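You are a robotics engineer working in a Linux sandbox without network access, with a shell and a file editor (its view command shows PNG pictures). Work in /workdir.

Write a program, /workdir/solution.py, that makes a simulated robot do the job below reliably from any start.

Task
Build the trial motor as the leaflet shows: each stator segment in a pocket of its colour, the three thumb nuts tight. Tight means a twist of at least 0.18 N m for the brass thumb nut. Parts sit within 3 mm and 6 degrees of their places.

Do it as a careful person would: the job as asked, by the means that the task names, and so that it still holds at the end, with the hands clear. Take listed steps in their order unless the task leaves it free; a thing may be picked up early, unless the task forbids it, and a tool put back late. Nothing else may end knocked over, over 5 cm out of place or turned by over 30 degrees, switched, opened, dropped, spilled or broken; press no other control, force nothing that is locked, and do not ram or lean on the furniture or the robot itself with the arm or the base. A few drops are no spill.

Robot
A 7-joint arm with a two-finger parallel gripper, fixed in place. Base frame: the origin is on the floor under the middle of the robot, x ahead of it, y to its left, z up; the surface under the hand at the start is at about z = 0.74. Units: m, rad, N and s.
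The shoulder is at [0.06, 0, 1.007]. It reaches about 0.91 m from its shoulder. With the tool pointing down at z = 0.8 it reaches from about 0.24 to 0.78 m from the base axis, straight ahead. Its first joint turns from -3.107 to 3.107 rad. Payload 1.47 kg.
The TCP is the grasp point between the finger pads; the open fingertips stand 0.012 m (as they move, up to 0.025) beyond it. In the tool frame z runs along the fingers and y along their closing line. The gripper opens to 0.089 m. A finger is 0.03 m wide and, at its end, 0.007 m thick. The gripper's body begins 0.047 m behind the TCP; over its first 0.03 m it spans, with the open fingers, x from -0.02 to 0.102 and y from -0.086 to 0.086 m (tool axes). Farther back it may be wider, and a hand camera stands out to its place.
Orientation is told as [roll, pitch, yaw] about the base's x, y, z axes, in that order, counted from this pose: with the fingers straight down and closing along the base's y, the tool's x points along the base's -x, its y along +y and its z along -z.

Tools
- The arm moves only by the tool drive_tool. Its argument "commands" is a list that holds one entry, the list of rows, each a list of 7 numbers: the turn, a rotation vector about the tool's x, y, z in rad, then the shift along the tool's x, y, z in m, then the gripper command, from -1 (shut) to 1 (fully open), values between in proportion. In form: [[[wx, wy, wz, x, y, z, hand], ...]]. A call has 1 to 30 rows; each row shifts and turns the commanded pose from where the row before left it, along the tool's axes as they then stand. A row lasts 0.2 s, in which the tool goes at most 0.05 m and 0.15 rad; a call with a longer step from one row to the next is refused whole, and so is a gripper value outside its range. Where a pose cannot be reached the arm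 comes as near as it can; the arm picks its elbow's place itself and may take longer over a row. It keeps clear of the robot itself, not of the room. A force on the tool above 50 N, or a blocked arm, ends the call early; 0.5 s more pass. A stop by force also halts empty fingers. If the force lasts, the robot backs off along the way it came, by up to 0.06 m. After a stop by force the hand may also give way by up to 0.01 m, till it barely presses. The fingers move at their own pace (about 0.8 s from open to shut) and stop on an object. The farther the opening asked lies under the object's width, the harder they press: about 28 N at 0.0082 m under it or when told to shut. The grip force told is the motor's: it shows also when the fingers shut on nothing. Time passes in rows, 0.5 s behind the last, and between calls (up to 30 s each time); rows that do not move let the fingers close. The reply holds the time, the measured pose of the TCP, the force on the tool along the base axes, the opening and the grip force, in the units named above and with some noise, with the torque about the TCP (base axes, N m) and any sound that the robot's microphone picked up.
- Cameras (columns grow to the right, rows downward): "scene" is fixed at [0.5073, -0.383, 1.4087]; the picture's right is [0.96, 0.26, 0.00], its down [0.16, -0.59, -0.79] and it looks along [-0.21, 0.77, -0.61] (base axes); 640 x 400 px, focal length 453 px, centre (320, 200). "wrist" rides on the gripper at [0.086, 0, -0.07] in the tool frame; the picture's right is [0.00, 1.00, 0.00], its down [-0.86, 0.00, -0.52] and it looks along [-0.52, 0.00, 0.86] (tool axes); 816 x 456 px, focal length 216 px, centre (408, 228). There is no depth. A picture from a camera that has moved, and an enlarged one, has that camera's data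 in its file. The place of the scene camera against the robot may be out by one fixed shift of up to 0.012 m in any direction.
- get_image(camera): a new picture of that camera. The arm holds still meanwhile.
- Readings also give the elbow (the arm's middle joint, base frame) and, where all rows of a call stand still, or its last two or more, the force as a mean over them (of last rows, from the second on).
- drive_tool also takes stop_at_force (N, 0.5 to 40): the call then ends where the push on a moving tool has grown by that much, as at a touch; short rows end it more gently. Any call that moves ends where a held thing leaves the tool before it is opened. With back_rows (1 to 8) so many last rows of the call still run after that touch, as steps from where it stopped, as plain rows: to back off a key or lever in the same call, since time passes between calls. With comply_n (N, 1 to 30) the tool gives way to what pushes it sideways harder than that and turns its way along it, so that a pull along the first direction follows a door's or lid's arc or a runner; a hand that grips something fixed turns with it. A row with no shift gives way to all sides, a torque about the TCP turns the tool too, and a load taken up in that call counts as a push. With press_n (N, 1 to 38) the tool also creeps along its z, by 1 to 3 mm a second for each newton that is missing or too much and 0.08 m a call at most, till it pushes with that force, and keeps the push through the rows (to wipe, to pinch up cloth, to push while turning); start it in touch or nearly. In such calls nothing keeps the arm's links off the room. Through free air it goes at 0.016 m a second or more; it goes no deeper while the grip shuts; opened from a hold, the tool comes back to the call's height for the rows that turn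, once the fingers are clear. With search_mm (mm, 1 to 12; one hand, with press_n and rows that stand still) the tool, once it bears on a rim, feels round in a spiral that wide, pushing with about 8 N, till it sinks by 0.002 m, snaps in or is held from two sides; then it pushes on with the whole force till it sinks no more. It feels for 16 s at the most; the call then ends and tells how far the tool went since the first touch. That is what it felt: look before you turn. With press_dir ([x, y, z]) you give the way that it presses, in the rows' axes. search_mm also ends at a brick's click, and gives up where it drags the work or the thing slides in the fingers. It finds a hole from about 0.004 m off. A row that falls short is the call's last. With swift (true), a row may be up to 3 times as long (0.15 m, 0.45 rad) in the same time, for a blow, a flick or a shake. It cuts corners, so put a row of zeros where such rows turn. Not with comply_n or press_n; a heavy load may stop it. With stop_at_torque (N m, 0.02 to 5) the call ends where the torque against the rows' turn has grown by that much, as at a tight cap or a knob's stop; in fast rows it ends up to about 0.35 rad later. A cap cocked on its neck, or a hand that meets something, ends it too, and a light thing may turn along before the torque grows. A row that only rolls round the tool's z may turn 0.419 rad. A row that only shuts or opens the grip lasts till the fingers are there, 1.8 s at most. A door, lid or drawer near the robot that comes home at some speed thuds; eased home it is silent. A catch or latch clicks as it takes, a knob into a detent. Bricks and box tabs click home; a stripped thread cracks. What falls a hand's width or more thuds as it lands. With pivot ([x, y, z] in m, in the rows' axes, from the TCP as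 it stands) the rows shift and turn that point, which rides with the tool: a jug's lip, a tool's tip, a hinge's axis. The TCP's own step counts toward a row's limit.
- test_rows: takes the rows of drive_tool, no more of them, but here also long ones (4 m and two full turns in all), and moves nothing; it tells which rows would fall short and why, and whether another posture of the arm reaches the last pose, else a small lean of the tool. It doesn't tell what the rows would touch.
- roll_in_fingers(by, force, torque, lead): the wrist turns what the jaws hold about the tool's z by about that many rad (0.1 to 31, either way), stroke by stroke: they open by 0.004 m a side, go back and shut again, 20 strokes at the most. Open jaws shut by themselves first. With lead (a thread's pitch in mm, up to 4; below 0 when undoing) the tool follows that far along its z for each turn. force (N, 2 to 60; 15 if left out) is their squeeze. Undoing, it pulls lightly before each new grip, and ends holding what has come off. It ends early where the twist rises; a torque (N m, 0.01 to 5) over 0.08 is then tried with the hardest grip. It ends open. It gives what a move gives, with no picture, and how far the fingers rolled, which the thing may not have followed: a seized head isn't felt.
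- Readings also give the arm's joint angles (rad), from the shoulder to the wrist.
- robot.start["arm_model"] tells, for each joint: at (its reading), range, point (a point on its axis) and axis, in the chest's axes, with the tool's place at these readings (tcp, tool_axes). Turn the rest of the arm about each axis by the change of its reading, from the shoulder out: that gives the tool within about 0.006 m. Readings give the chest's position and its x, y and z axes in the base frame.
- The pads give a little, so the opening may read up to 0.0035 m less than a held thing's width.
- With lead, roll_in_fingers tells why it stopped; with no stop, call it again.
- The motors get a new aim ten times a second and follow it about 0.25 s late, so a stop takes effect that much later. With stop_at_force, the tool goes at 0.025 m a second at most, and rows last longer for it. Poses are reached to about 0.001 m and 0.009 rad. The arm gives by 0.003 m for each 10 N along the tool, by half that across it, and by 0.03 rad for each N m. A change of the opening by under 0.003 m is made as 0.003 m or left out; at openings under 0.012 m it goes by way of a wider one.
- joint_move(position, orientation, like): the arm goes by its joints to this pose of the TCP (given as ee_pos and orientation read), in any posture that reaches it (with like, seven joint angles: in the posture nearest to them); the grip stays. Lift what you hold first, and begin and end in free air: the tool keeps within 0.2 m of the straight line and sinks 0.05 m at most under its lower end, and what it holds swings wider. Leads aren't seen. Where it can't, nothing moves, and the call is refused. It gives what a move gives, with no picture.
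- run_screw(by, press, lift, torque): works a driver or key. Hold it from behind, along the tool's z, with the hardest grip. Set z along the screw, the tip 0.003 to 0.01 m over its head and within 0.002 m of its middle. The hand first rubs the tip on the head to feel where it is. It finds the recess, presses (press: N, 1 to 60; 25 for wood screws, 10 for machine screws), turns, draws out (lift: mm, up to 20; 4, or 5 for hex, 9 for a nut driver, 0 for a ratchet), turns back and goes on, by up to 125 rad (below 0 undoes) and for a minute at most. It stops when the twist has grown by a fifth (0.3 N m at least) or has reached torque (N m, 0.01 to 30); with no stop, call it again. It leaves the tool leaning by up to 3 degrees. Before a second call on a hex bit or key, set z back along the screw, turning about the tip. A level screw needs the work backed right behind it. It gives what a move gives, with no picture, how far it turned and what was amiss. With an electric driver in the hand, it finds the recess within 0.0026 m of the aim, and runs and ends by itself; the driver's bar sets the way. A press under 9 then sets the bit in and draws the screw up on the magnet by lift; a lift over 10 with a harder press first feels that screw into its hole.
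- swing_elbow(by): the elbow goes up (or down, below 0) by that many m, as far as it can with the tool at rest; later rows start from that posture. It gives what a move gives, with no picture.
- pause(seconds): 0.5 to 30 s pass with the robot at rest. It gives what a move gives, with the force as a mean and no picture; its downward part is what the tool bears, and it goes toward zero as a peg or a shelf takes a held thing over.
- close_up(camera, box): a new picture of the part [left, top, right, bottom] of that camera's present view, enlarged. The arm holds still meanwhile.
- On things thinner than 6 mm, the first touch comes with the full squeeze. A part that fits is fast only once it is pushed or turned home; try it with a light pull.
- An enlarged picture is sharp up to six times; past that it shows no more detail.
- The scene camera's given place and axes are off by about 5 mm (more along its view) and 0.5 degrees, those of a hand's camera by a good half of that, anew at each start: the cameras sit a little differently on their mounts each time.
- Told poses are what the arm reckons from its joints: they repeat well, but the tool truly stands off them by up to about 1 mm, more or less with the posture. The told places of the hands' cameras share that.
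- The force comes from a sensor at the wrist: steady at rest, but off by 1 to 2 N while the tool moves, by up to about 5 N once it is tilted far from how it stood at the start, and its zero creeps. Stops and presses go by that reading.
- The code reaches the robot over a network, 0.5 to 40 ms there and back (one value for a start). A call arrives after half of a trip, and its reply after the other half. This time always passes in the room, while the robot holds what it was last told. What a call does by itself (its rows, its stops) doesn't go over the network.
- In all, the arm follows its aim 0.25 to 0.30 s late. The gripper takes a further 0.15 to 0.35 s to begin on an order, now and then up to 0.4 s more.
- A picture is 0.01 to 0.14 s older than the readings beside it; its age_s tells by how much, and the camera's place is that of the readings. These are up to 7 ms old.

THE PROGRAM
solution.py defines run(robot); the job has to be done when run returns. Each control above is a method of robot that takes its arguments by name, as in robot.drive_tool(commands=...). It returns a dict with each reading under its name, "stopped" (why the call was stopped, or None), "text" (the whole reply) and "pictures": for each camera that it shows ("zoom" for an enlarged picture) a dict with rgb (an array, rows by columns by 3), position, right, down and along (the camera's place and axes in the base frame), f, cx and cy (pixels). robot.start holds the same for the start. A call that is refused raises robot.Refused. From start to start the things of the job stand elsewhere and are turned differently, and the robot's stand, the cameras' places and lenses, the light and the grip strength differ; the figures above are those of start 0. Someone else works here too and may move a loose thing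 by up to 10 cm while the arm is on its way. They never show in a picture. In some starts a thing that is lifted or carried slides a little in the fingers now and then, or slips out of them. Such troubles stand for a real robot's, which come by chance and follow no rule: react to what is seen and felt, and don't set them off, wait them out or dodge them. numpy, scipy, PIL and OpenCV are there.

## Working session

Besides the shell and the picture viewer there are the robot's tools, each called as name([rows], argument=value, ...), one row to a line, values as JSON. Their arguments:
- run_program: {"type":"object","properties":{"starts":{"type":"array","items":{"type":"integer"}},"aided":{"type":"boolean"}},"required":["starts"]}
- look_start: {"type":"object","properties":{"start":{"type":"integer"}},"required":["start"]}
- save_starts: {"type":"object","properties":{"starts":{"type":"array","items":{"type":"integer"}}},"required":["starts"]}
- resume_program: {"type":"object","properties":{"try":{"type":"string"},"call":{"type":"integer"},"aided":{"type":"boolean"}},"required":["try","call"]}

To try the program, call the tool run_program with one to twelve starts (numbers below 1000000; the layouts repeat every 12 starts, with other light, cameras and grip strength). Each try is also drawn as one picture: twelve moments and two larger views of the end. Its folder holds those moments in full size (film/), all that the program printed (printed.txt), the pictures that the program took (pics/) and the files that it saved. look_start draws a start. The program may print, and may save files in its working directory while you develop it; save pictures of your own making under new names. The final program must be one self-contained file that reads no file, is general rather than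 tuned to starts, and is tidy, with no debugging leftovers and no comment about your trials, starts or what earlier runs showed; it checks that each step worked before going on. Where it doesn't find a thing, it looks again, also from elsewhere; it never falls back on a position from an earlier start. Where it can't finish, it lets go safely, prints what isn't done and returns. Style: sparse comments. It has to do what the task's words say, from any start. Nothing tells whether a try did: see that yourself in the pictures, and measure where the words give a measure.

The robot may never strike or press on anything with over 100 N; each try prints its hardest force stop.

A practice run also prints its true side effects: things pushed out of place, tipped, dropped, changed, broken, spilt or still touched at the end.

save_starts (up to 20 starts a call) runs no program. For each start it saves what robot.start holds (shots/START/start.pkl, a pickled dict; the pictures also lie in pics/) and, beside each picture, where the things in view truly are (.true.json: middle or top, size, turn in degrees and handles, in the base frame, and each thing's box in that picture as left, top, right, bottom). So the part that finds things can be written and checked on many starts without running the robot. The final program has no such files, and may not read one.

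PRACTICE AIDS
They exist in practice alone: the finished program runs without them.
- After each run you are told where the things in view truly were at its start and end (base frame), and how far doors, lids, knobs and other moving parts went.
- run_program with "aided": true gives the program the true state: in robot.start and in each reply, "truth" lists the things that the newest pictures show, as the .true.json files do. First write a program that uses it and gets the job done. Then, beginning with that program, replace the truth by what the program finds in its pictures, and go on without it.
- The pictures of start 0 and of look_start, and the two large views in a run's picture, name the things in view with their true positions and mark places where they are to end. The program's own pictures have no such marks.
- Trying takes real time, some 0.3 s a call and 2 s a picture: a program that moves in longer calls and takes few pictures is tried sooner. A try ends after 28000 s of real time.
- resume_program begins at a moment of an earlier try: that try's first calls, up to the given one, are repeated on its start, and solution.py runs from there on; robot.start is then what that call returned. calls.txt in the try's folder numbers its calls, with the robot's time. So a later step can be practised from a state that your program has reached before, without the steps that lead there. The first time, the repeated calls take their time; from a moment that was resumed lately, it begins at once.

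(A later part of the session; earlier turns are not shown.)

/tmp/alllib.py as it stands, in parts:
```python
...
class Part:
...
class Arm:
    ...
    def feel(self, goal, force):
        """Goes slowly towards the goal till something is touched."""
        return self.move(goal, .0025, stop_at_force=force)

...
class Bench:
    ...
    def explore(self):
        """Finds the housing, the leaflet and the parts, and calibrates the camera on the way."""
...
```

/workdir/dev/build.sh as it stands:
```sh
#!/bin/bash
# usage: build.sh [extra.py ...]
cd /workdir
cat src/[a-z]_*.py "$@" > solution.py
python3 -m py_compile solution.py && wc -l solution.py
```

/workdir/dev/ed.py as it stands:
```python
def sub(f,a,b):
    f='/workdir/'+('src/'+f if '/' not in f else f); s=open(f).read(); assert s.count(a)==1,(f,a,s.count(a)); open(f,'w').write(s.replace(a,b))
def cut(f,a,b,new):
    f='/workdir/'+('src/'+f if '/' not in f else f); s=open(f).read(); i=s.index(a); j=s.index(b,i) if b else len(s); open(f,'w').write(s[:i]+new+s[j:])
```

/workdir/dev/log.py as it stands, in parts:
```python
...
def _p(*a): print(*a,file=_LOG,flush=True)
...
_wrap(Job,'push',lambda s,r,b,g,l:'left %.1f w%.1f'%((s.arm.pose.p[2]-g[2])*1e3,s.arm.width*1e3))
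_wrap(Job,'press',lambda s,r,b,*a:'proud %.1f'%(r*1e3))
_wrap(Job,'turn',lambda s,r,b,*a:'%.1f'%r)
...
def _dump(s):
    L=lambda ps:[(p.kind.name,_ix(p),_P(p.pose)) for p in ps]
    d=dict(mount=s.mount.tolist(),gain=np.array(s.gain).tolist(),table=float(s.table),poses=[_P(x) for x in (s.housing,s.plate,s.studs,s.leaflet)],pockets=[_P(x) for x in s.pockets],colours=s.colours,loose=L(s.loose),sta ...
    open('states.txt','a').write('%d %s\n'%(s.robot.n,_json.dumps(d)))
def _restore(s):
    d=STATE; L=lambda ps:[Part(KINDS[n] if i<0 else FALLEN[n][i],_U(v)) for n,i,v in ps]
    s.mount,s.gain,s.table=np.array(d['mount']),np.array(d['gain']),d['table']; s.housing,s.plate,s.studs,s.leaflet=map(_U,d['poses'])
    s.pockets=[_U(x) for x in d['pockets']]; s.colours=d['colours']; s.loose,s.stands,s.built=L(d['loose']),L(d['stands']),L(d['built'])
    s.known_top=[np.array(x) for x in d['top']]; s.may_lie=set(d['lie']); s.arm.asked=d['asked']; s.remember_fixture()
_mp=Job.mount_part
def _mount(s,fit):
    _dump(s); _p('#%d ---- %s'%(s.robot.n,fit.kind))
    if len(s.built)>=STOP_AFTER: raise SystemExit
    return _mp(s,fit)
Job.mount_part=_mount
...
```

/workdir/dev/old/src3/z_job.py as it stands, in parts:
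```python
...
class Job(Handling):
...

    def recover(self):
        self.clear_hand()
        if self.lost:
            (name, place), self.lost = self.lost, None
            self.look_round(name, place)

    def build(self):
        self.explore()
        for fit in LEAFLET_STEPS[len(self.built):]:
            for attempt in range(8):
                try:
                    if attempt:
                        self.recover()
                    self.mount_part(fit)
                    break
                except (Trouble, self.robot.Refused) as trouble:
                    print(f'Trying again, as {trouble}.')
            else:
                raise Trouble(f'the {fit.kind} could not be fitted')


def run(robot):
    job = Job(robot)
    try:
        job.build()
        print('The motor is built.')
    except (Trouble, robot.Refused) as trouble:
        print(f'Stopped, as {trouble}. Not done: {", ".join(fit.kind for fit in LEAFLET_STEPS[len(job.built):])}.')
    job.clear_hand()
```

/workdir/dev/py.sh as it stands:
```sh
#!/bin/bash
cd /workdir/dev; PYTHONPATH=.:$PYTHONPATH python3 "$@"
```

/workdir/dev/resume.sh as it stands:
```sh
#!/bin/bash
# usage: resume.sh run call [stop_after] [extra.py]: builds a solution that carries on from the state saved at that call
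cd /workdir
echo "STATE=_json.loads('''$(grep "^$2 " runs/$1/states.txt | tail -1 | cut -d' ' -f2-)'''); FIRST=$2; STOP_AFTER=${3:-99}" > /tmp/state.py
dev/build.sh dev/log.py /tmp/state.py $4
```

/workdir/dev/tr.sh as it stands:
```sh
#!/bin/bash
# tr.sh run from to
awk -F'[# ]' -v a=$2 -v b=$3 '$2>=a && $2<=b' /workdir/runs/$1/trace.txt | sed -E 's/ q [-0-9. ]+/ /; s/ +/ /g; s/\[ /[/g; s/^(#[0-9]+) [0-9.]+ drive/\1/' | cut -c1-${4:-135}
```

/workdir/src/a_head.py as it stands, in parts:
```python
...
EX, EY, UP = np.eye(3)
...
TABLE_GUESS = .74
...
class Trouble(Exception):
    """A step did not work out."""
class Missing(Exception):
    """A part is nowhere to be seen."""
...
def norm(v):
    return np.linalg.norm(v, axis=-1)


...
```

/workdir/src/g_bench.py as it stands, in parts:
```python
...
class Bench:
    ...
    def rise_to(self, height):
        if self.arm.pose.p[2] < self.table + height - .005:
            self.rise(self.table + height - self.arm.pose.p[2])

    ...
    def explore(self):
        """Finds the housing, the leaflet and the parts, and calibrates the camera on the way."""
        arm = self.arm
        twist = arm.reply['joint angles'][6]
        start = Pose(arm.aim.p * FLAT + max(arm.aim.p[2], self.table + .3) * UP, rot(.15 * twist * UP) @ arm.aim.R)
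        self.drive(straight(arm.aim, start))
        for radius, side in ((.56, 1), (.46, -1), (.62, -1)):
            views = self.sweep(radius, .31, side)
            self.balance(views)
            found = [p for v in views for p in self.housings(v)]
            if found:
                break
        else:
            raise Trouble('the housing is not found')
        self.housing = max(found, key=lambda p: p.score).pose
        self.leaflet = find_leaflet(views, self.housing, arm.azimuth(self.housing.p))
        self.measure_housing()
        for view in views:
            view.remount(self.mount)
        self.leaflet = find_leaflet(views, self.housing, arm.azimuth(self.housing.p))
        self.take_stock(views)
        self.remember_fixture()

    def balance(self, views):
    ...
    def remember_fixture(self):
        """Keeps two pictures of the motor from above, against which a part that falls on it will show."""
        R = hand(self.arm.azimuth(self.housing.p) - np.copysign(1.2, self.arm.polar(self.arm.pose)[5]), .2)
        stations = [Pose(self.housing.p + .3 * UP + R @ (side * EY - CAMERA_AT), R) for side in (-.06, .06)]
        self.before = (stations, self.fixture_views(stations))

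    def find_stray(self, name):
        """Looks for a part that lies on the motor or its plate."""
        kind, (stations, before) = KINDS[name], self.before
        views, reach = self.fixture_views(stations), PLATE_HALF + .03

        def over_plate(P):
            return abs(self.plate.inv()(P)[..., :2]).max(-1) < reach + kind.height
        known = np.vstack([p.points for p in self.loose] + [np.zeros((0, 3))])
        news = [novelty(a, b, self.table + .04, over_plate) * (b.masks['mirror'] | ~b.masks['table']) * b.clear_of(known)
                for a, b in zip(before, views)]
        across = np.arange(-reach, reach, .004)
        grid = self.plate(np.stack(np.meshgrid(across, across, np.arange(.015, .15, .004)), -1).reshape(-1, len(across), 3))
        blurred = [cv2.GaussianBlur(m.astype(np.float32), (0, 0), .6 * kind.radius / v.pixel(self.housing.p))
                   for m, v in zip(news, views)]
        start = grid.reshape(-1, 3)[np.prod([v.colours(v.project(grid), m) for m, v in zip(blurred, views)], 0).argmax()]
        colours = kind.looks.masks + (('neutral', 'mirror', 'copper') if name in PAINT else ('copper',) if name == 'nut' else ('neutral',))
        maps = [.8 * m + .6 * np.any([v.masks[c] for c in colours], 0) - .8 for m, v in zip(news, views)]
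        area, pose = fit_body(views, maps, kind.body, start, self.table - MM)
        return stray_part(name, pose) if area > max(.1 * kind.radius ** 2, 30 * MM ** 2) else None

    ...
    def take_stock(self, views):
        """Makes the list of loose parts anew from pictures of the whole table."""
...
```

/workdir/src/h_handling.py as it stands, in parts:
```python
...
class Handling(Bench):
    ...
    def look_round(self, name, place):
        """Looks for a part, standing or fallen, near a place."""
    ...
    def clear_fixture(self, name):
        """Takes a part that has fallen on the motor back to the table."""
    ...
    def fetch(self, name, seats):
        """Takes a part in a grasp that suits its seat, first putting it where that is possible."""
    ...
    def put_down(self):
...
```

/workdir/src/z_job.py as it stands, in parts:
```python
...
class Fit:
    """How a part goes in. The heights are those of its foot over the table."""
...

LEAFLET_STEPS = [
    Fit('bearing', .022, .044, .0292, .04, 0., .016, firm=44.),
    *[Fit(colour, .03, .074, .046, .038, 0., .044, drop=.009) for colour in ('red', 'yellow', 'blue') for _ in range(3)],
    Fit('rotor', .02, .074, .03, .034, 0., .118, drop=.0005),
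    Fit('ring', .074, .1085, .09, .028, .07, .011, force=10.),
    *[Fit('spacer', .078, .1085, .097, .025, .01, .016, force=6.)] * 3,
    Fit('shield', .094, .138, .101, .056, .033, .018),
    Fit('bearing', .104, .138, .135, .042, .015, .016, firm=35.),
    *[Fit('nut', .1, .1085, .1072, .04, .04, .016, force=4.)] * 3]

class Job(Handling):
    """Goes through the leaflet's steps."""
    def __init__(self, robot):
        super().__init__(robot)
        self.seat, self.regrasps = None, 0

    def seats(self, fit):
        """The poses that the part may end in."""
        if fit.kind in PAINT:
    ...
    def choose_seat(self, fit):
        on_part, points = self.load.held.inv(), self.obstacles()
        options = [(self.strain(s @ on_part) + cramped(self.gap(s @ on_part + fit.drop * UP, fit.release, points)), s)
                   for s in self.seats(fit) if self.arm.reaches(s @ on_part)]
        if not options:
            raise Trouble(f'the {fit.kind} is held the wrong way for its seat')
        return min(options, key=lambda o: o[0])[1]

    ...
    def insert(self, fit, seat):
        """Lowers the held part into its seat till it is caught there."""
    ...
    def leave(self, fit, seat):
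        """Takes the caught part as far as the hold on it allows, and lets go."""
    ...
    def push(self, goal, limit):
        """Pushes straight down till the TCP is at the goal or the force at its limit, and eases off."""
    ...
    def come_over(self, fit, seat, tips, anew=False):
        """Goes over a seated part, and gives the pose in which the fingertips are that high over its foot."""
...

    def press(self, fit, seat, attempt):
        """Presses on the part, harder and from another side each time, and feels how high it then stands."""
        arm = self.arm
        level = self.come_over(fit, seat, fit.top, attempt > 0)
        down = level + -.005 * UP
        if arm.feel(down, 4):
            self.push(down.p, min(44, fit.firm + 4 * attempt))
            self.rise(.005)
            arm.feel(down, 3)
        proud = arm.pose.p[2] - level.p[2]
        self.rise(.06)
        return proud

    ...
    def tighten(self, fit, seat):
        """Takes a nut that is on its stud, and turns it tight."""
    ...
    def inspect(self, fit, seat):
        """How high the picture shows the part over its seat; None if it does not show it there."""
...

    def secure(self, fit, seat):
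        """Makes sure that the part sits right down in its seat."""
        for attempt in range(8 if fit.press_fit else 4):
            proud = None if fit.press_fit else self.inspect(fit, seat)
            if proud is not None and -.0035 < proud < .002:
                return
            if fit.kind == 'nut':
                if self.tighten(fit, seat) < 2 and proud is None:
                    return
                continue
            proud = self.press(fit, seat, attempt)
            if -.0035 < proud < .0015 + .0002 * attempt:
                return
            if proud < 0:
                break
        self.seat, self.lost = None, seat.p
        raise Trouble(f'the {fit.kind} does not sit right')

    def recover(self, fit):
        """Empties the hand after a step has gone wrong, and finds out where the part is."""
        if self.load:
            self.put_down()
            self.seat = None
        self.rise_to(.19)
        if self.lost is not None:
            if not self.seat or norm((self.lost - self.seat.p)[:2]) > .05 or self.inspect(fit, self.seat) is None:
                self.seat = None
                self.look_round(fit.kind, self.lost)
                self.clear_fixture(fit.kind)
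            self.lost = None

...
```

```bash
cd /workdir; cat dev/ed.py; cat src/a_head.py | head -50; cp -r src dev/old/src13; cat > dev/e1.py <<'EOF'
from ed import *
f='z_job.py'
sub(f,'''LEAFLET_STEPS = [
''','''ROTOR = Fit('rotor', .02, .074, .03, .034, 0., .118, drop=.0005)
UPPER_BEARING = Fit('bearing', .104, .138, .135, .042, .015, .016, firm=35.)
LEAFLET_STEPS = [
''')
sub(f,'''    Fit('rotor', .02, .074, .03, .034, 0., .118, drop=.0005),
''','''    ROTOR,
''')
sub(f,'''    Fit('bearing', .104, .138, .135, .042, .015, .016, firm=35.),
''','''    UPPER_BEARING,
''')
sub(f,'''    def press(self, fit, seat, attempt):
        """Presses on the part, harder and from another side each time, and feels how high it then stands."""
        arm = self.arm
        level = self.come_over(fit, seat, fit.top, attempt > 0)
        down = level + -.005 * UP
        if arm.feel(down, 4):
            self.push(down.p, min(44, fit.firm + 4 * attempt))
''','''    def press(self, fit, seat, force, anew=False):
        """Presses on the part, if a force is given, and feels how high it then stands."""
        arm = self.arm
        level = self.come_over(fit, seat, fit.top, anew)
        down = level + -.005 * UP
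        if arm.feel(down, 4) and force:
            self.push(down.p, min(44, force))
''')
cut(f,'    def secure(','    def recover(','''    def secure(self, fit, seat, fresh=False):
        """Brings the part right down in its seat, and tells whether it is; a fresh press fit is always pressed."""
        for attempt in range(8 if fit.press_fit else 4):
            proud = None if fit.press_fit and (fresh or attempt) else self.inspect(fit, seat)
            if proud is not None and -.0035 < proud < .002:
                return True
            if fit.kind == 'nut':
                if self.tighten(fit, seat) < 2 and proud is None:
                    return True
                continue
            proud = self.press(fit, seat, fit.firm + 4 * attempt, attempt > 0)
            if proud < .0015 + .0002 * attempt:
                return proud > -.0035
        return False

    def check_shaft(self):
        """Makes sure that the upper bearing and the rotor are still right down."""
        rotor, bearing = (self.built[LEAFLET_STEPS.index(fit)].pose for fit in (ROTOR, UPPER_BEARING))
        for attempt in range(4):
            seated = self.secure(UPPER_BEARING, bearing)
            if abs(self.press(ROTOR, rotor, 0)) < .002 and seated:
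                return
            self.press(ROTOR, rotor, UPPER_BEARING.firm + 3 * attempt)
        raise Hopeless('the rotor and the upper bearing do not stay down')

''')
EOF
grep -n "Missing" src/*.py
```

```text
def sub(f,a,b):
    f='/workdir/'+('src/'+f if '/' not in f else f); s=open(f).read(); assert s.count(a)==1,(f,a,s.count(a)); open(f,'w').write(s.replace(a,b))
def cut(f,a,b,new):
    f='/workdir/'+('src/'+f if '/' not in f else f); s=open(f).read(); i=s.index(a); j=s.index(b,i) if b else len(s); open(f,'w').write(s[:i]+new+s[j:])
"""Builds the trial motor step by step as its leaflet shows, guided by the wrist camera and by touch."""
import re
from contextlib import suppress
from dataclasses import dataclass, replace

import cv2
import numpy as np
from scipy.ndimage import gaussian_filter1d, maximum_filter1d
from scipy.optimize import least_squares
from scipy.spatial import ConvexHull, cKDTree
from scipy.spatial.distance import cdist
from scipy.spatial.transform import Rotation

MM = 1e-3
TAU = 2 * np.pi
EX, EY, UP = np.eye(3)
FLAT = np.array([1., 1., 0.])
DOWN = np.diag([-1., 1., -1.])
TABLE_GUESS = .74
CAMERA_AT = np.array([.086, 0., -.07])


class Trouble(Exception):
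    """A step did not work out."""


class Missing(Exception):
    """A part is nowhere to be seen."""


def rot(v):
    return Rotation.from_rotvec(np.asarray(v, float)).as_matrix()


def rotvec(R):
    return Rotation.from_matrix(R).as_rotvec()


def norm(v):
    return np.linalg.norm(v, axis=-1)


def unit(v):
    return v / np.maximum(norm(v), 1e-12)[..., None]


def wrap(a, period=TAU):
    return (a + period / 2) % period - period / 2


src/a_head.py:27:class Missing(Exception):
src/h_handling.py:113:            raise Missing(f'no {name} part is found')
src/z_job.py:256:    except (Trouble, Missing, robot.Refused) as trouble:
```

```bash
cd /workdir; cat >> dev/e1.py <<'EOF'
sub('a_head.py','''class Missing(Exception):
    """A part is nowhere to be seen."""''','''class Hopeless(Exception):
    """Trying the step again would not help."""''')
sub('h_handling.py','raise Missing(','raise Hopeless(')
sub('g_bench.py',"raise Trouble('the housing is not found')","raise Hopeless('the housing is not found')")
sub('g_bench.py','''        arm = self.arm
        twist = arm.reply['joint angles'][6]
''','''        arm, self.mount, self.table = self.arm, np.zeros(6), TABLE_GUESS
        twist = arm.reply['joint angles'][6]
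''')
sub('g_bench.py','''        colours = kind.looks.masks + (('neutral', 'mirror', 'copper') if name in PAINT else ('copper',) if name == 'nut' else ('neutral',))
''','''        others = ('neutral', 'mirror', 'copper') if name in PAINT else ('copper',) if name == 'nut' else ('neutral',)
        colours = kind.looks.masks + others
''')
sub(f,'''        self.seat, self.regrasps = None, 0

    def seats''','''        self.seat, self.regrasps = None, 0
        self.setbacks = (Trouble, ValueError, robot.Refused)

    def seats''')
cut(f,'    def recover(',None,'''    def recover(self):
        """Empties the hand after a step has gone wrong, and finds out where the part is."""
        if self.load:
            self.put_down()
            self.seat = None
        self.rise_to(.19)
        if self.lost is not None and self.left:
            fit = self.left[0]
            if not self.seat or norm((self.lost - self.seat.p)[:2]) > .05 or self.inspect(fit, self.seat) is None:
                self.seat = None
                self.look_round(fit.kind, self.lost)
                self.clear_fixture(fit.kind)
        self.lost = None

    @property
    def left(self):
        return LEAFLET_STEPS[len(self.built):]

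    def mount_part(self):
        fit = self.left[0]
        if not self.seat:
            self.fetch(fit.kind, self.seats(fit))
            self.seat = self.choose_seat(fit)
            self.insert(fit, self.seat)
            self.leave(fit, self.seat)
        if not self.secure(fit, self.seat, fresh=True):
            self.seat, self.lost = None, self.seat.p
            raise Trouble(f'the {fit.kind} does not sit right')
        self.remember_fixture()
        self.built.append(Part(KINDS[fit.kind], self.seat))
        self.seat, self.regrasps, self.searches = None, 0, 0

    def check_nuts(self):
        """Brings each nut to its torque once more, now that all three bear on the shield."""
        for fit, part in zip(LEAFLET_STEPS, self.built):
            if fit.kind == 'nut':
                self.tighten(fit, part.pose)

    def persist(self, step):
        for attempt in range(16):
            try:
                if attempt:
                    self.recover()
                return step()
            except self.setbacks as trouble:
                print(f'Trying again, as {trouble}.')
        raise Hopeless('a step keeps failing')

    def build(self):
        self.persist(self.explore)
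        while self.left:
            if UPPER_BEARING not in self.left:
                self.persist(self.check_shaft)
            self.persist(self.mount_part)
        self.persist(self.check_nuts)
        self.persist(self.check_shaft)

    def withdraw(self):
        """Leaves the hand empty and clear of everything."""
        for _ in range(4):
            try:
                if self.load:
                    self.put_down()
                return self.rise_to(.25)
            except self.setbacks as trouble:
                print(f'The hand is not clear yet, as {trouble}.')


def run(robot):
    job = Job(robot)
    try:
        job.build()
        print('The motor is built, and its nuts are tight.')
    except Exception as trouble:
        left = [fit.kind for fit in job.left] + ['the last checks']
        print(f'Stopped, as {trouble}. Not done: {", ".join(left)}.')
    job.withdraw()
''')
sub(f,'''            self.press(ROTOR, rotor, UPPER_BEARING.firm + 3 * attempt)
        raise''','''            self.press(ROTOR, rotor, UPPER_BEARING.firm + 3 * attempt)
        raise''')
sub('dev/log.py','''def _mount(s,fit):
    _dump(s); _p('#%d ---- %s'%(s.robot.n,fit.kind))
    if len(s.built)>=STOP_AFTER: raise SystemExit
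    return _mp(s,fit)''','''def _mount(s):
    _dump(s); _p('#%d ---- %s'%(s.robot.n,s.left[0].kind))
    if len(s.built)>=STOP_AFTER: raise SystemExit
    try: return _mp(s)
    except Exception as e:
        if not isinstance(e,(Trouble,Hopeless)):
            import traceback; _p('RAISES EXC',traceback.format_exc())
        raise''')
sub('dev/log.py',"lambda s,r,b,*a:'proud %.1f'%(r*1e3))","lambda s,r,b,f,seat,force,*a:'proud %.1f %s %.0fN'%(r*1e3,f.kind,force))")
EOF
dev/py.sh e1.py; sed -n '/def secure/,/def recover/p' src/z_job.py
```

```text
    def secure(self, fit, seat, fresh=False):
        """Brings the part right down in its seat, and tells whether it is; a fresh press fit is always pressed."""
        for attempt in range(8 if fit.press_fit else 4):
            proud = None if fit.press_fit and (fresh or attempt) else self.inspect(fit, seat)
            if proud is not None and -.0035 < proud < .002:
                return True
            if fit.kind == 'nut':
                if self.tighten(fit, seat) < 2 and proud is None:
                    return True
                continue
            proud = self.press(fit, seat, fit.firm + 4 * attempt, attempt > 0)
            if proud < .0015 + .0002 * attempt:
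                return proud > -.0035
        return False

    def check_shaft(self):
        """Makes sure that the upper bearing and the rotor are still right down."""
        rotor, bearing = (self.built[LEAFLET_STEPS.index(fit)].pose for fit in (ROTOR, UPPER_BEARING))
        for attempt in range(4):
            seated = self.secure(UPPER_BEARING, bearing)
            if abs(self.press(ROTOR, rotor, 0)) < .002 and seated:
                return
            self.press(ROTOR, rotor, UPPER_BEARING.firm + 3 * attempt)
        raise Hopeless('the rotor and the upper bearing do not stay down')

    def recover(self):
```

```bash
cd /workdir; cat > dev/e1.py <<'EOF'
from ed import *
f='z_job.py'
sub(f,'''        self.remember_fixture()
        self.built.append''','''        self.built.append''')
sub(f,'''                self.persist(self.check_shaft)
            self.persist(self.mount_part)
''','''                self.persist(self.check_shaft)
            self.persist(self.remember_fixture)
            self.persist(self.mount_part)
''')
sub('g_bench.py','''        self.take_stock(views)
        self.remember_fixture()
''','''        self.take_stock(views)
''')
sub('dev/log.py',"s.arm.asked=d['asked']; s.remember_fixture()","s.arm.asked=d['asked']")
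EOF
dev/py.sh e1.py; dev/resume.sh 051_start1050 545
```

```text
2083 solution.py
```

resume_program(try="051_start1050", call=545)

```text
start 1050: the program ran to its end; ended at 1271 s after 141 calls; force stops 0; side effects: none; picture: runs/054_start1050/film.png
truly, at the start (base frame, m): trial motor housing middle [0.378, 0.449, 0.794], turned -45.0 degrees; red stator segment middle [0.221, 0.427, 0.762], turned -35.0 degrees; yellow stator segment middle [0.294, 0.251, 0.762], turned -129.0 degrees; blue stator segment middle [0.015, 0.661, 0.762], turned -30.0 degrees; red stator segment middle [0.333, 0.675, 0.762], turned 76.0 degrees; yellow stator segment middle [0.175, 0.39, 0.762], turned -96.0 degrees; blue stator segment middle [0.445, 0.589, 0.762], turned 31.0 degrees; red stator segment middle [0.16, 0.811, 0.762], turned 131.0 degrees; yellow stator segment middle [0.258, 0.725, 0.762], turned 5.0 degrees; blue stator segment middle [0.484, 0.542, 0.762], turned -9.0 degrees; motor bearing middle [0.281, 0.346, 0.748], turned -173.0 degrees; motor bearing middle [0.16, 0.53, 0.748], turned 113.0 degrees; magnet rotor middle [0.788, 0.199, 0.764], turned -119.0 degrees; terminal ring middle [0.431, 0.208, 0.749], turned -177.0 degrees; three-armed end shield middle [0.573, 0.37, 0.749], turned -73.0 degrees; white spacer middle [0.724, 0.355, 0.748], turned -71.0 degrees
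truly, at the end (base frame, m): trial motor housing middle [0.378, 0.449, 0.794], turned -45.0 degrees; red stator segment middle [0.407, 0.479, 0.792], turned -45.0 degrees; yellow stator segment middle [0.382, 0.49, 0.792], turned -5.0 degrees; blue stator segment middle [0.419, 0.453, 0.792], turned -85.0 degrees; red stator segment middle [0.34, 0.459, 0.792], turned 75.0 degrees; yellow stator segment middle [0.412, 0.425, 0.792], turned -125.0 degrees; blue stator segment middle [0.355, 0.483, 0.792], turned 35.0 degrees; red stator segment middle [0.389, 0.41, 0.792], turned -165.0 degrees; yellow stator segment middle [0.342, 0.432, 0.792], turned 115.0 degrees; blue stator segment middle [0.361, 0.412, 0.792], turned 155.0 degrees; motor bearing middle [0.377, 0.448, 0.852], turned -164.0 degrees; magnet rotor middle [0.378, 0.449, 0.826], turned -125.0 degrees; terminal ring middle [0.37, 0.44, 0.823], turned -165.0 degrees; three-armed end shield middle [0.39, 0.445, 0.843], turned -45.0 degrees; white spacer middle [0.417, 0.394, 0.826], turned -38.0 degrees; white spacer middle [0.406, 0.51, 0.827], turned -44.0 degrees
Stopped, as the rotor and the upper bearing do not stay down. Not done: nut, nut, the last checks.
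```

```bash
cd /workdir; cut -c1-170 runs/054_start1050/log.txt | head -70; ls runs/054_start1050/pics | head
```

```text
#547 t1085 inspect bearing 0.50 high None 
#561 t1104 push left 5.3 w14.8
#564 t1108 press proud 0.4 bearing 35N
#568 t1118 press proud 7.2 rotor 0N
#583 t1136 push left 12.5 w0.0
#586 t1140 press proud 7.3 rotor 35N
#587 t1140 inspect bearing 0.61 high 1.4 
#591 t1149 press proud 7.3 rotor 0N
#605 t1166 push left 12.2 w0.0
#608 t1169 press proud 7.5 rotor 38N
#609 t1169 inspect bearing 0.50 high None 
#621 t1184 push left 5.2 w14.8
#624 t1188 press proud 0.4 bearing 35N
#631 t1201 press proud 7.5 rotor 0N
#644 t1217 push left 12.4 w0.0
#647 t1220 press proud 7.3 rotor 41N
#648 t1220 inspect bearing 0.48 high None 
#661 t1236 push left 5.0 w14.8
#664 t1240 press proud 0.4 bearing 35N
#669 t1251 press proud 7.4 rotor 0N
#682 t1267 push left 12.2 w0.0
#685 t1270 press proud 7.3 rotor 44N
cpu 1
599_zoom.json
599_zoom.png
601_zoom.json
601_zoom.png
642_zoom.json
642_zoom.png
664_zoom.json
664_zoom.png
704_zoom.json
704_zoom.png
```

```bash
cd /workdir; ls runs/054_start1050 runs/054_start1050/film; sed -n '/---- bearing/,/---- red/p' runs/051_start1050/log.txt | head -24 | cut -c1-150; sed -n '/---- rotor/,/---- ring/p' runs/051_start1050/log.txt | cut -c1-150;  sed -n '/#469 ---- bearing/,/---- nut/p' runs/051_start1050/log.txt | cut -c1-150
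```

```text
runs/054_start1050:
calls.txt
film
film.png
log.txt
pics
printed.txt
solution.py
trace.txt

runs/054_start1050/film:
00_920s.png
01_1014s.png
02_1014s.png
03_1073s.png
04_1073s.png
05_1130s.png
06_1130s.png
07_1191s.png
08_1191s.png
09_1258s.png
10_1258s.png
11_1271s.png
#42 ---- bearing
#44 t106 notice red100(220,426) yel81(175,389) bea95(159,529) | 20
#44 t106 approach bea95(159,529) lean 0.00 tw 1.2 cost 0.0 open 48 suits 1 rights () 
#49 t113 take w30.7 F[ 0.2 -0.1 -0.6] q[-0.1  0.1  1.2]
#51 t117 measure_load  0.93>0.96 d[-0.6  0.1  0.3] r[-0.   0.1  0. ] w30.7 
#53 t121 foot 21.9 F[-0.2 -0.3 -0.3]
#54 t122 push left 0.1 w30.7
#68 t138 push left 4.9 w0.0
#71 t142 press proud 0.3
#76 ---- red
#469 ---- bearing
#471 t846 notice bea93(280,345) | 4
#471 t846 approach bea93(280,345) lean 0.00 tw -1.2 cost 0.0 open 48 suits 1 rights () 
#476 t853 take w32.0 F[-0.1 -0.3 -0.8] q[-0.1  0.  -1.2]
#478 t856 measure_load  0.95>0.95 d[-0.9  0.1  0.2] r[0.  0.1 0. ] w32.0 
#482 t861 foot 131.0 F[ 0.1  0.4 -0.1]
#489 t867 push left -0.2 w32.0
   !! #507 drive_tool stopped in row 1: the held thing left the tool; the commanded pose is now the measured one
#508 t886 push left 5.2 w14.8
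#511 t890 press proud 0.2
#518 ---- nut
#520 t903 notice nut96(500,65) nut88(550,99) | 3
#520 t903 approach nut96(500,65) lean 0.00 tw -1.3 cost 0.0 open 42 suits 1 rights () 
#528 t914 take w25.5 F[-0.4 -0.3 -0.7] q[-0.4  0.2 -1.4]
#298 ---- rotor
#300 t536 notice rot/0/92(788,199) spa100(816,309) | 10
#300 t536 approach rot/0/92(788,199) lean 0.35 tw 0.8 cost 0.7 open 64 suits 0 rights () 
#305 t548 take w47.3 F[-0.4 -0.4 -5.4] q[-0.2 -0.2  1. ]
#311 t563 put_down rot/0/100(182,522) q[ 0.5 -0.3  0.2]
   joint_move #314 [ 1.3  0.1  0.   1.7 -0.   1.3 -0. ]
#316 t573 notice  | 10
#318 t578 notice rot/0/98(181,522) bea100(281,346) | 10
#320 t584 notice  | 10
#320 t584 approach rot/0/98(181,522) lean 0.52 tw -0.0 cost 0.0 open 28 suits 1 rights () 
#327 t598 take w11.7 F[-0.3 -0.3 -4.6] q[ 0. -0.  0.]
#329 t605 measure_load  0.00>0.60 d[ 8.8  1.6 28.4] r[-0.1 19.6 -1.6] w11.7 
#331 t607 measure_load  0.38>0.60 d[-26.8   2.1 -25.3] r[  0.1 -25.7   0.3] w11.7 
#333 t610 measure_load  0.28>0.72 d[21.  -2.4 24.2] r[ 0.  24.3  0.4] w11.7 
#335 t614 measure_load  0.72>0.72 d[-0.9 -0.3 -0.1] r[ 0.  -0.1  0.2] w11.7 
#337 t621 foot 22.4 F[-0.1 -0.6 -3.6]
   joint_move #341 [ 1.1  0.1 -0.1  1.7  0.   1.3  0.4]
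#343 t633 inspect rotor 0.84 high -3.0 
#350 ---- ring
#469 ---- bearing
#471 t846 notice bea93(280,345) | 4
#471 t846 approach bea93(280,345) lean 0.00 tw -1.2 cost 0.0 open 48 suits 1 rights () 
#476 t853 take w32.0 F[-0.1 -0.3 -0.8] q[-0.1  0.  -1.2]
#478 t856 measure_load  0.95>0.95 d[-0.9  0.1  0.2] r[0.  0.1 0. ] w32.0 
#482 t861 foot 131.0 F[ 0.1  0.4 -0.1]
#489 t867 push left -0.2 w32.0
   !! #507 drive_tool stopped in row 1: the held thing left the tool; the commanded pose is now the measured one
#508 t886 push left 5.2 w14.8
#511 t890 press proud 0.2
#518 ---- nut
```

View /workdir/runs/054_start1050/film.png

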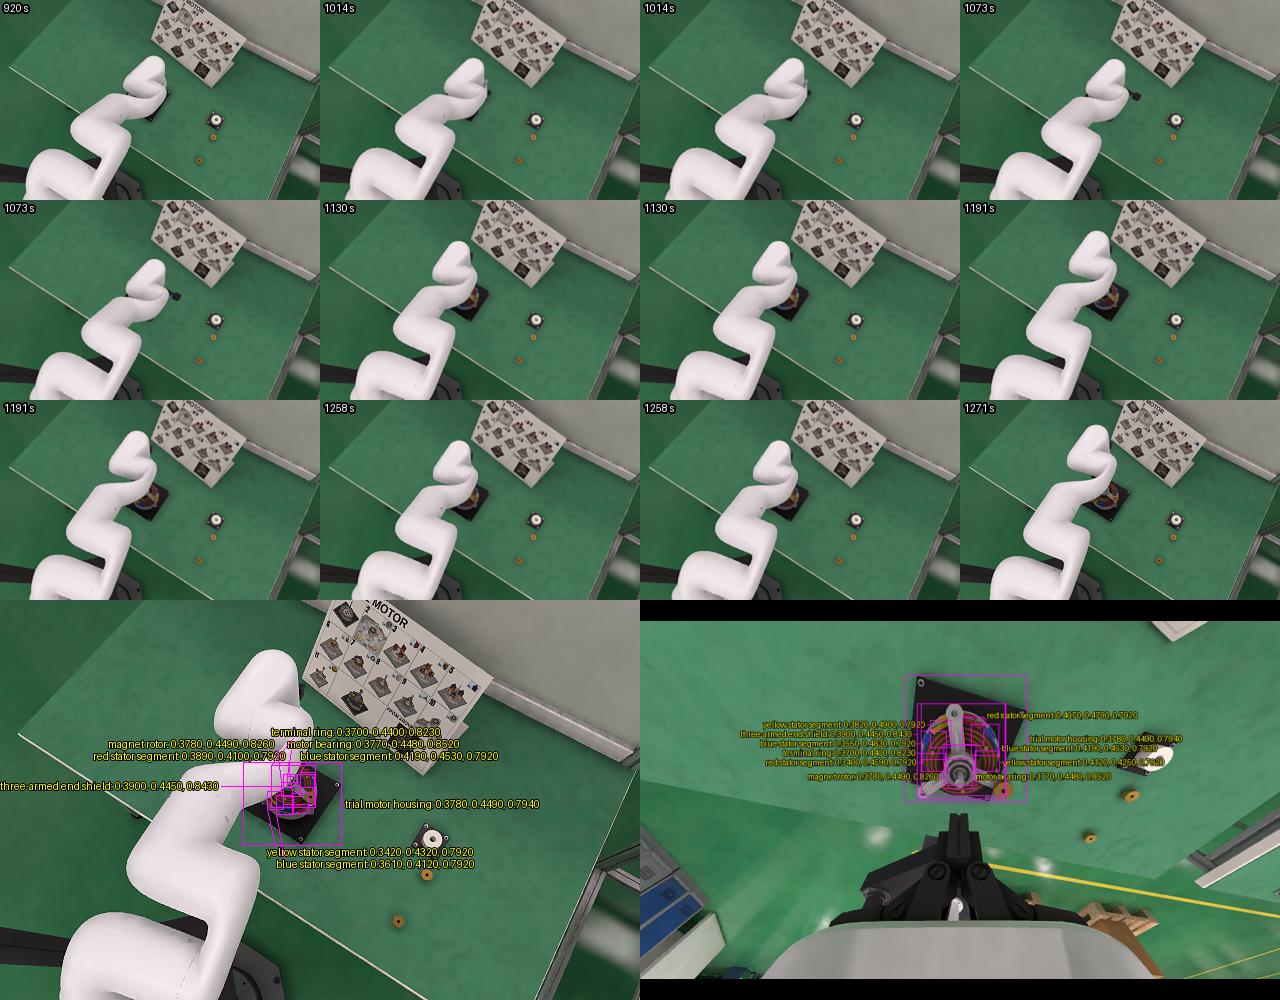

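```bash
cd /workdir; for d in runs/04[3-9]_* runs/05[01]_* runs/033_start41; do [ -f $d/log.txt ] || continue; a=$(awk '/---- bearing/{n++} n==1&&/---- red/{exit} n==1&&/ foot /{f=f" "$4} n==1&&/push left/{p=p" "$5} n==1&&/press proud/{q=q" "$5} END{print "foot"f" | left"p" | proud"q}' $d/log.txt); echo "$(basename $d) $a"; done | cut -c1-110
```

```text
043_start1000 foot 28.4 | left 1.2 3.5 | proud -0.8
043_start1001 foot 26.0 | left 2.7 3.7 | proud 0.1
043_start1002 foot 22.0 | left 3.5 3.8 | proud 0.1
043_start1003 foot 25.6 | left 3.1 3.9 | proud 0.1
043_start1004 foot 27.9 | left 1.5 4.2 | proud 0.2
043_start1005 foot 23.0 | left 4.1 3.3 | proud -0.6
044_start1001 foot | left | proud
045_start1006 foot 21.7 | left 4.0 3.8 | proud 0.0
045_start1007 foot 22.3 | left 3.8 3.8 | proud -0.1
045_start1008 foot 28.1 | left 0.4 1.9 | proud -1.9
045_start1009 foot 28.2 | left -0.4 4.5 | proud -0.1
045_start1010 foot 25.9 | left 1.6 3.7 | proud -0.1
045_start1011 foot 28.1 | left 0.1 3.0 | proud -1.1
046_start1008 foot 27.1 | left -0.3 4.9 | proud 0.1
046_start1009 foot 25.6 | left 1.5 5.0 | proud 0.2
046_start1012 foot 25.6 | left 1.5 5.1 | proud 0.2
046_start1013 foot 26.4 | left 3.3 5.1 | proud 0.0
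046_start1014 foot 25.3 | left -1.4 5.1 | proud 0.1
046_start1015 foot 28.5 | left -1.4 5.1 | proud 0.0
046_start1016 foot 27.9 | left 1.7 5.1 | proud -0.1
046_start1017 foot 26.7 | left 3.7 5.0 | proud 0.0
047_start1009 foot 27.9 | left -0.6 4.9 | proud -0.3
047_start1018 foot 22.5 | left -0.0 4.8 | proud -0.2
047_start1019 foot 27.4 | left 3.4 5.3 | proud 0.4
047_start1020 foot 27.9 | left 3.8 5.2 | proud 0.2
047_start1021 foot 22.3 | left 0.0 4.9 | proud 0.1
047_start1022 foot 28.3 | left -0.1 4.9 | proud 0.1
047_start1023 foot 27.9 | left 4.3 5.4 | proud 0.3
047_start1024 foot 28.0 | left 0.4 5.3 | proud 0.2
048_start1025 foot 27.2 | left 0.8 5.0 | proud 0.2
048_start1026 foot 27.4 | left 3.5 5.3 | proud 0.2
048_start1027 foot 23.3 | left 1.1 4.7 | proud -0.1
048_start1028 foot 27.8 | left 2.7 5.0 | proud 0.1
048_start1029 foot 22.6 | left 0.6 5.0 | proud 0.0
048_start1030 foot 27.0 | left 1.5 5.4 | proud 0.3
048_start1031 foot 26.9 | left 3.9 5.0 | proud 0.1
048_start1032 foot 27.2 | left 3.4 4.8 | proud 0.0
049_start1025 foot | left | proud
050_start1033 foot 22.2 | left -0.3 4.9 | proud 0.0
050_start1034 foot 26.1 | left 2.7 5.0 | proud -0.1
050_start1035 foot 27.7 | left -2.0 4.9 | proud -0.3
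050_start1036 foot 25.9 | left 1.7 4.7 | proud -0.2
050_start1037 foot 27.5 | left -0.7 5.0 | proud 0.3
050_start1038 foot 27.8 | left 4.3 5.2 | proud 0.3
050_start1039 foot 27.8 | left 2.6 5.3 | proud 0.1
050_start1040 foot 27.5 | left 0.2 5.0 | proud 0.1
050_start1041 foot 27.6 | left 2.4 5.2 | proud 0.2
050_start1042 foot 21.7 | left -0.3 4.8 | proud -0.1
050_start1043 foot 27.2 | left 3.5 5.5 | proud 0.6
050_start1044 foot | left | proud
051_start1040 foot 26.0 | left 1.8 4.6 | proud -0.1
051_start1044 foot 27.5 | left 2.8 4.8 | proud 0.0
051_start1045 foot 21.6 | left -0.4 5.2 | proud 0.0
051_start1046 foot | left | proud
051_start1047 foot 27.6 | left 1.9 5.2 | proud 0.3
051_start1048 foot 26.7 | left 3.3 5.4 | proud 0.3
051_start1049 foot | left | proud
051_start1050 foot 21.9 | left 0.1 4.9 | proud 0.3
033_start41 foot 23.7 | left -4.7 2.2 | proud -1.4
```

```bash
cd /workdir; dev/tr.sh 051_start1050 51 71 120; echo; dev/tr.sh 054_start1050 568 586 120
```

```text
#52 2 [377.5 448.7 826. ] [-0.1 -0.3 -179.9] F [0. -0.2 -0.4] T [2. -1. 0.] w30.7 g28 
#53 13 [377.8 449.1 796.2] [-0.1 -0.3 -179.9] F [-0.2 -0.3 -0.3] T [4. -4. 1.] w30.7 g28 
#54 1 [377.8 449.3 796.4] [-0.1 -0.3 -179.8] F [-0.2 -0.4 -0.5] T [5. -4. 0.] w30.7 g28 
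#55 1 [377.8 449.3 796.5] [-0.1 -0.3 -179.8] F [-0.2 -0.4 0.2] T [5. -4. 0.] w40.3 g0 
#56 5 [377.3 449.3 866.3] [-0.2 -0.3 -179.8] F [0. -0.1 0.1] T [1. 0. 0.] w40.3 g0 
#57 1 [377.3 449.3 866.3] [-0.2 -0.3 -179.8] F [0.1 -0.2 0.1] T [3. 1. -1.] w0.0 g21 
#58 7 [378.1 448.9 829.4] [-0.1 -0.3 -179.9] F [-0.1 -0.3 0.1] T [4. -2. -1.] w0.0 g20 
#59 13 [378.1 448.8 802.7] [-0.1 -0.3 -179.8] F [-0.4 -0.5 0.8] T [5. -1. 0.] w0.0 g20 stopped in row 13: the force on t
#60 1 [378.1 448.8 802.6] [-0.3 -0.1 -179.9] F [0. -1. 6.1] T [1. -3. -2.] w0.0 g21 
#61 1 [378.1 448.7 802.6] [-0.5 -0.1 -179.9] F [-1.5 -2.3 12.5] T [-6. 2. -2.] w0.0 g20 
#62 1 [378.1 448.7 802.6] [-0.5 0.1 -179.9] F [-1.5 -3.2 18.5] T [-12. 14. 4.] w0.0 g20 
#63 1 [378. 448.6 802.6] [-0.6 0.1 -179.9] F [-3.3 -4.9 24.7] T [-16. 16. 3.] w0.0 g20 
#64 1 [378. 448.5 802.6] [-0.9 0.2 -179.9] F [-2.6 -4.6 29.9] T [-17. 29. 3.] w0.0 g21 
#65 1 [378. 448.4 802.6] [-1.2 0.2 -179.9] F [-1.9 -4.2 34.8] T [-13. 36. 4.] w0.0 g20 
#66 1 [378. 448.3 802.5] [-1.4 0.2 -179.9] F [-3.2 -5.3 41.1] T [-20. 43. 3.] w0.0 g20 
#67 1 [378. 448.2 802.4] [-1.6 0.3 -179.9] F [-1.5 -3.1 42.9] T [-17. 47. 3.] w0.0 g20 
#68 4 [377.2 448.6 802.5] [0. -0.1 -179.9] F [0.1 -0.8 0.9] T [2. -2. -1.] w0.0 g21 
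#69 2 [377.8 448.7 807.9] [0. -0.1 -179.9] F [-0.1 -0.3 -0.1] T [3. -2. 0.] w0.0 g20 
#70 4 [378. 448.9 802.9] [0. 0. 179.8] F [-0.1 0. 0.1] T [0. -2. -1.] w0.0 g20 stopped in row 4: the force on the tool c
#71 5 [377.4 448.3 862.8] [0. 0.1 179.8] F [0.2 -0.1 0. ] T [2. 2. 0.] w0.0 g20 

#568 4 [378.2 448.7 969.7] [0. 0.1 -119.6] F [0. -0.2 -0.2] T [2. 0. 0.] w0.0 g23 
#569 1 [378.2 448.6 969.4] [0. 0.1 -119.7] F [-0.1 -0.3 -0.1] T [4. -3. 0.] w0.0 g23 
#570 6 [377.3 448.3 961.6] [0.2 -0.4 -120.2] F [-0.2 0. -0.4] T [0. -4. 0.] w0.0 g22 
#571 2 [378.8 449.1 961.4] [0. 0.1 -120.2] F [-0.1 -0.4 -0.2] T [4. -3. -1.] w0.0 g23 
#572 2 [377.2 448.2 961.4] [0. 0.1 -119.7] F [0. -0.3 0. ] T [3. -1. -1.] w0.0 g22 
#573 2 [377.9 449.6 962. ] [0. 0.1 -119.7] F [-0.1 -0.2 -0.1] T [2. -2. 0.] w0.0 g22 
#574 2 [377.9 448.2 961.8] [0. 0.1 -120.2] F [0. -0.2 -0.2] T [3. 0. -1.] w0.0 g23 
#575 26 [377.8 448.4 909.8] [0. 0.1 -120.2] F [-0.1 -0.2 -0.1] T [1. -3. 1.] w0.0 g23 stopped in row 23: the force on th
#576 1 [377.8 448.3 909.7] [0.1 0.4 -120.1] F [-0.6 -0.6 5.7] T [2. 1. 1.] w0.0 g22 
#577 1 [378.1 448.7 909.7] [-0.1 0.3 -120.2] F [-0.7 -2.6 11.5] T [-2. 1. 1.] w0.0 g22 
#578 1 [377.9 448.5 909.7] [-0.1 0.6 -120.2] F [-1.5 -2.1 16.8] T [1. -2. 1.] w0.0 g22 
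#579 1 [377.9 448.4 909.7] [0. 0.9 -120.2] F [-1.5 -3.1 22. ] T [-3. -2. 1.] w0.0 g22 
#580 1 [378. 448.6 909.7] [0. 1.2 -120.2] F [-2.1 -3.5 27.5] T [-3. 1. 0.] w0.0 g22 
#581 1 [377.6 448. 909.6] [0.1 1.5 -120.2] F [-1.7 -3.2 32.6] T [-3. -2. -1.] w0.0 g22 
#582 1 [377.7 447.6 909.8] [0.1 1.6 -120.2] F [-1.7 -3.3 34. ] T [-3. -1. 0.] w0.0 g22 
#583 3 [378. 447.7 910.1] [-0.3 -0.2 -120.2] F [-0.4 -0.9 0.8] T [2. -4. -1.] w0.0 g23 
#584 2 [377.9 448.4 915.2] [-0.3 -0.2 -120.1] F [-0.1 -0.2 -0.3] T [2. -2. 0.] w0.0 g23 
#585 8 [378.1 449.2 909.9] [-0.2 -0.2 -120.1] F [0.2 -0.3 0.5] T [3. 2. 0.] w0.0 g23 stopped in row 4: the force on the 
#586 4 [377.6 448.3 969.8] [-0.3 -0.2 -120.1] F [-0.1 0. -0.1] T [-1. -2. -1.] w0.0 g22 
```

```bash
cd /workdir; cat > dev/x1.py <<'EOF'
def _build(s):
    s.explore()
    rotor, bearing = (s.built[LEAFLET_STEPS.index(fit)].pose for fit in (ROTOR, UPPER_BEARING))
    s.press(ROTOR, rotor, 0)
    s.press(ROTOR, rotor, 44)
    s.press(UPPER_BEARING, bearing, 0)
    s.press(ROTOR, rotor, 44, True)
    s.remember_fixture()
    raise SystemExit
Job.build=_build
EOF
dev/resume.sh 051_start1050 545 99 dev/x1.py; grep -n -A22 -- '---- bearing' runs/033_start41/log.txt | tail -26 | cut -c1-150
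```

```text
2093 solution.py
259-#812 t1454 notice nut83(605,104) | 3
260-#818 t1466 find_stray [471.6 499.3 829.7] size [38.8 29.7 16. ] 
261-   !! #826 drive_tool stopped in row 4: the held thing left the tool; the commanded pose is now the measured one
262-#826 t1481 take RAISES the bearing has left the fingers [479.9 504.1 878.4] w0.0
263-#826 t1481 approach RAISES the bearing has left the fingers [479.9 504.1 878.4] w0.0
264-#829 t1487 notice nut83(452,306) | 3
265-#832 t1495 notice nut/0/86(452,301) | 3
266-#834 t1498 find_stray none
267:#834 ---- bearing
268-   joint_move #837 [ 1.9 -0.3 -0.1  2.1 -0.   1.3 -1.6]
269-   joint_move #846 [ 0.7 -0.3 -0.1  2.1 -0.   1.3 -1.5]
270-#852 t1526 take_stock 3 bea/0/62(576,-104) nut87(605,104) nut82(451,307) sta75(750,261) leaflet [684.7 586.7 741.2]
271-   joint_move #853 [-0.3 -0.3 -0.1  2.1 -0.   1.3 -1.6]
272-#855 t1534 notice  | 2
273-#857 t1536 notice  | 2
274-#860 t1544 notice nut/0/99(606,110) | 2
275-#864 t1554 find_stray none
276-   joint_move #868 [ 1.7  0.1  0.1  1.7 -0.   1.3 -1.6]
277-   joint_move #880 [ 0.2  0.1  0.   1.7 -0.   1.3 -1.6]
278-#884 t1586 take_stock 4 bea/0/63(745,-463) nut81(605,103) nut88(845,168) nut85(452,307) sta100(749,261) leaflet [684.7 586.7 741.2]
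279-#886 t1596 notice  | 3
280-#888 t1601 notice  | 3
281-   joint_move #890 [-0.5  0.1 -0.   1.7  0.   1.3  1.6]
282-#893 t1612 notice  | 3
283-#897 t1622 find_stray none
284-cpu 97
```

resume_program(try="051_start1050", call=545, aided=true)

```text
start 1050: the program ran to its end; ended at 1147 s after 41 calls; force stops 1, the hardest at 50 N; side effects: none; picture: runs/055_start1050/film.png
truly, at the start (base frame, m): trial motor housing middle [0.378, 0.449, 0.794], turned -45.0 degrees; red stator segment middle [0.221, 0.427, 0.762], turned -35.0 degrees; yellow stator segment middle [0.294, 0.251, 0.762], turned -129.0 degrees; blue stator segment middle [0.015, 0.661, 0.762], turned -30.0 degrees; red stator segment middle [0.333, 0.675, 0.762], turned 76.0 degrees; yellow stator segment middle [0.175, 0.39, 0.762], turned -96.0 degrees; blue stator segment middle [0.445, 0.589, 0.762], turned 31.0 degrees; red stator segment middle [0.16, 0.811, 0.762], turned 131.0 degrees; yellow stator segment middle [0.258, 0.725, 0.762], turned 5.0 degrees; blue stator segment middle [0.484, 0.542, 0.762], turned -9.0 degrees; motor bearing middle [0.281, 0.346, 0.748], turned -173.0 degrees; motor bearing middle [0.16, 0.53, 0.748], turned 113.0 degrees; magnet rotor middle [0.788, 0.199, 0.764], turned -119.0 degrees; terminal ring middle [0.431, 0.208, 0.749], turned -177.0 degrees; three-armed end shield middle [0.573, 0.37, 0.749], turned -73.0 degrees; white spacer middle [0.724, 0.355, 0.748], turned -71.0 degrees
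truly, at the end (base frame, m): trial motor housing middle [0.378, 0.449, 0.794], turned -45.0 degrees; red stator segment middle [0.407, 0.479, 0.792], turned -45.0 degrees; yellow stator segment middle [0.382, 0.49, 0.792], turned -5.0 degrees; blue stator segment middle [0.419, 0.453, 0.792], turned -85.0 degrees; red stator segment middle [0.34, 0.459, 0.792], turned 75.0 degrees; yellow stator segment middle [0.412, 0.425, 0.792], turned -125.0 degrees; blue stator segment middle [0.355, 0.483, 0.792], turned 35.0 degrees; red stator segment middle [0.389, 0.41, 0.792], turned -165.0 degrees; motor bearing middle [0.377, 0.448, 0.858], turned -163.0 degrees; magnet rotor middle [0.378, 0.449, 0.826], turned -123.0 degrees; terminal ring middle [0.37, 0.44, 0.823], turned -165.0 degrees; three-armed end shield middle [0.39, 0.445, 0.843], turned -45.0 degrees; white spacer middle [0.417, 0.394, 0.826], turned -38.0 degrees; brass thumb nut middle [0.551, 0.099, 0.748], turned 129.0 degrees; brass thumb nut middle [0.644, 0.186, 0.748], turned -109.0 degrees; brass thumb nut middle [0.417, 0.394, 0.848], turned -74.0 degrees
```

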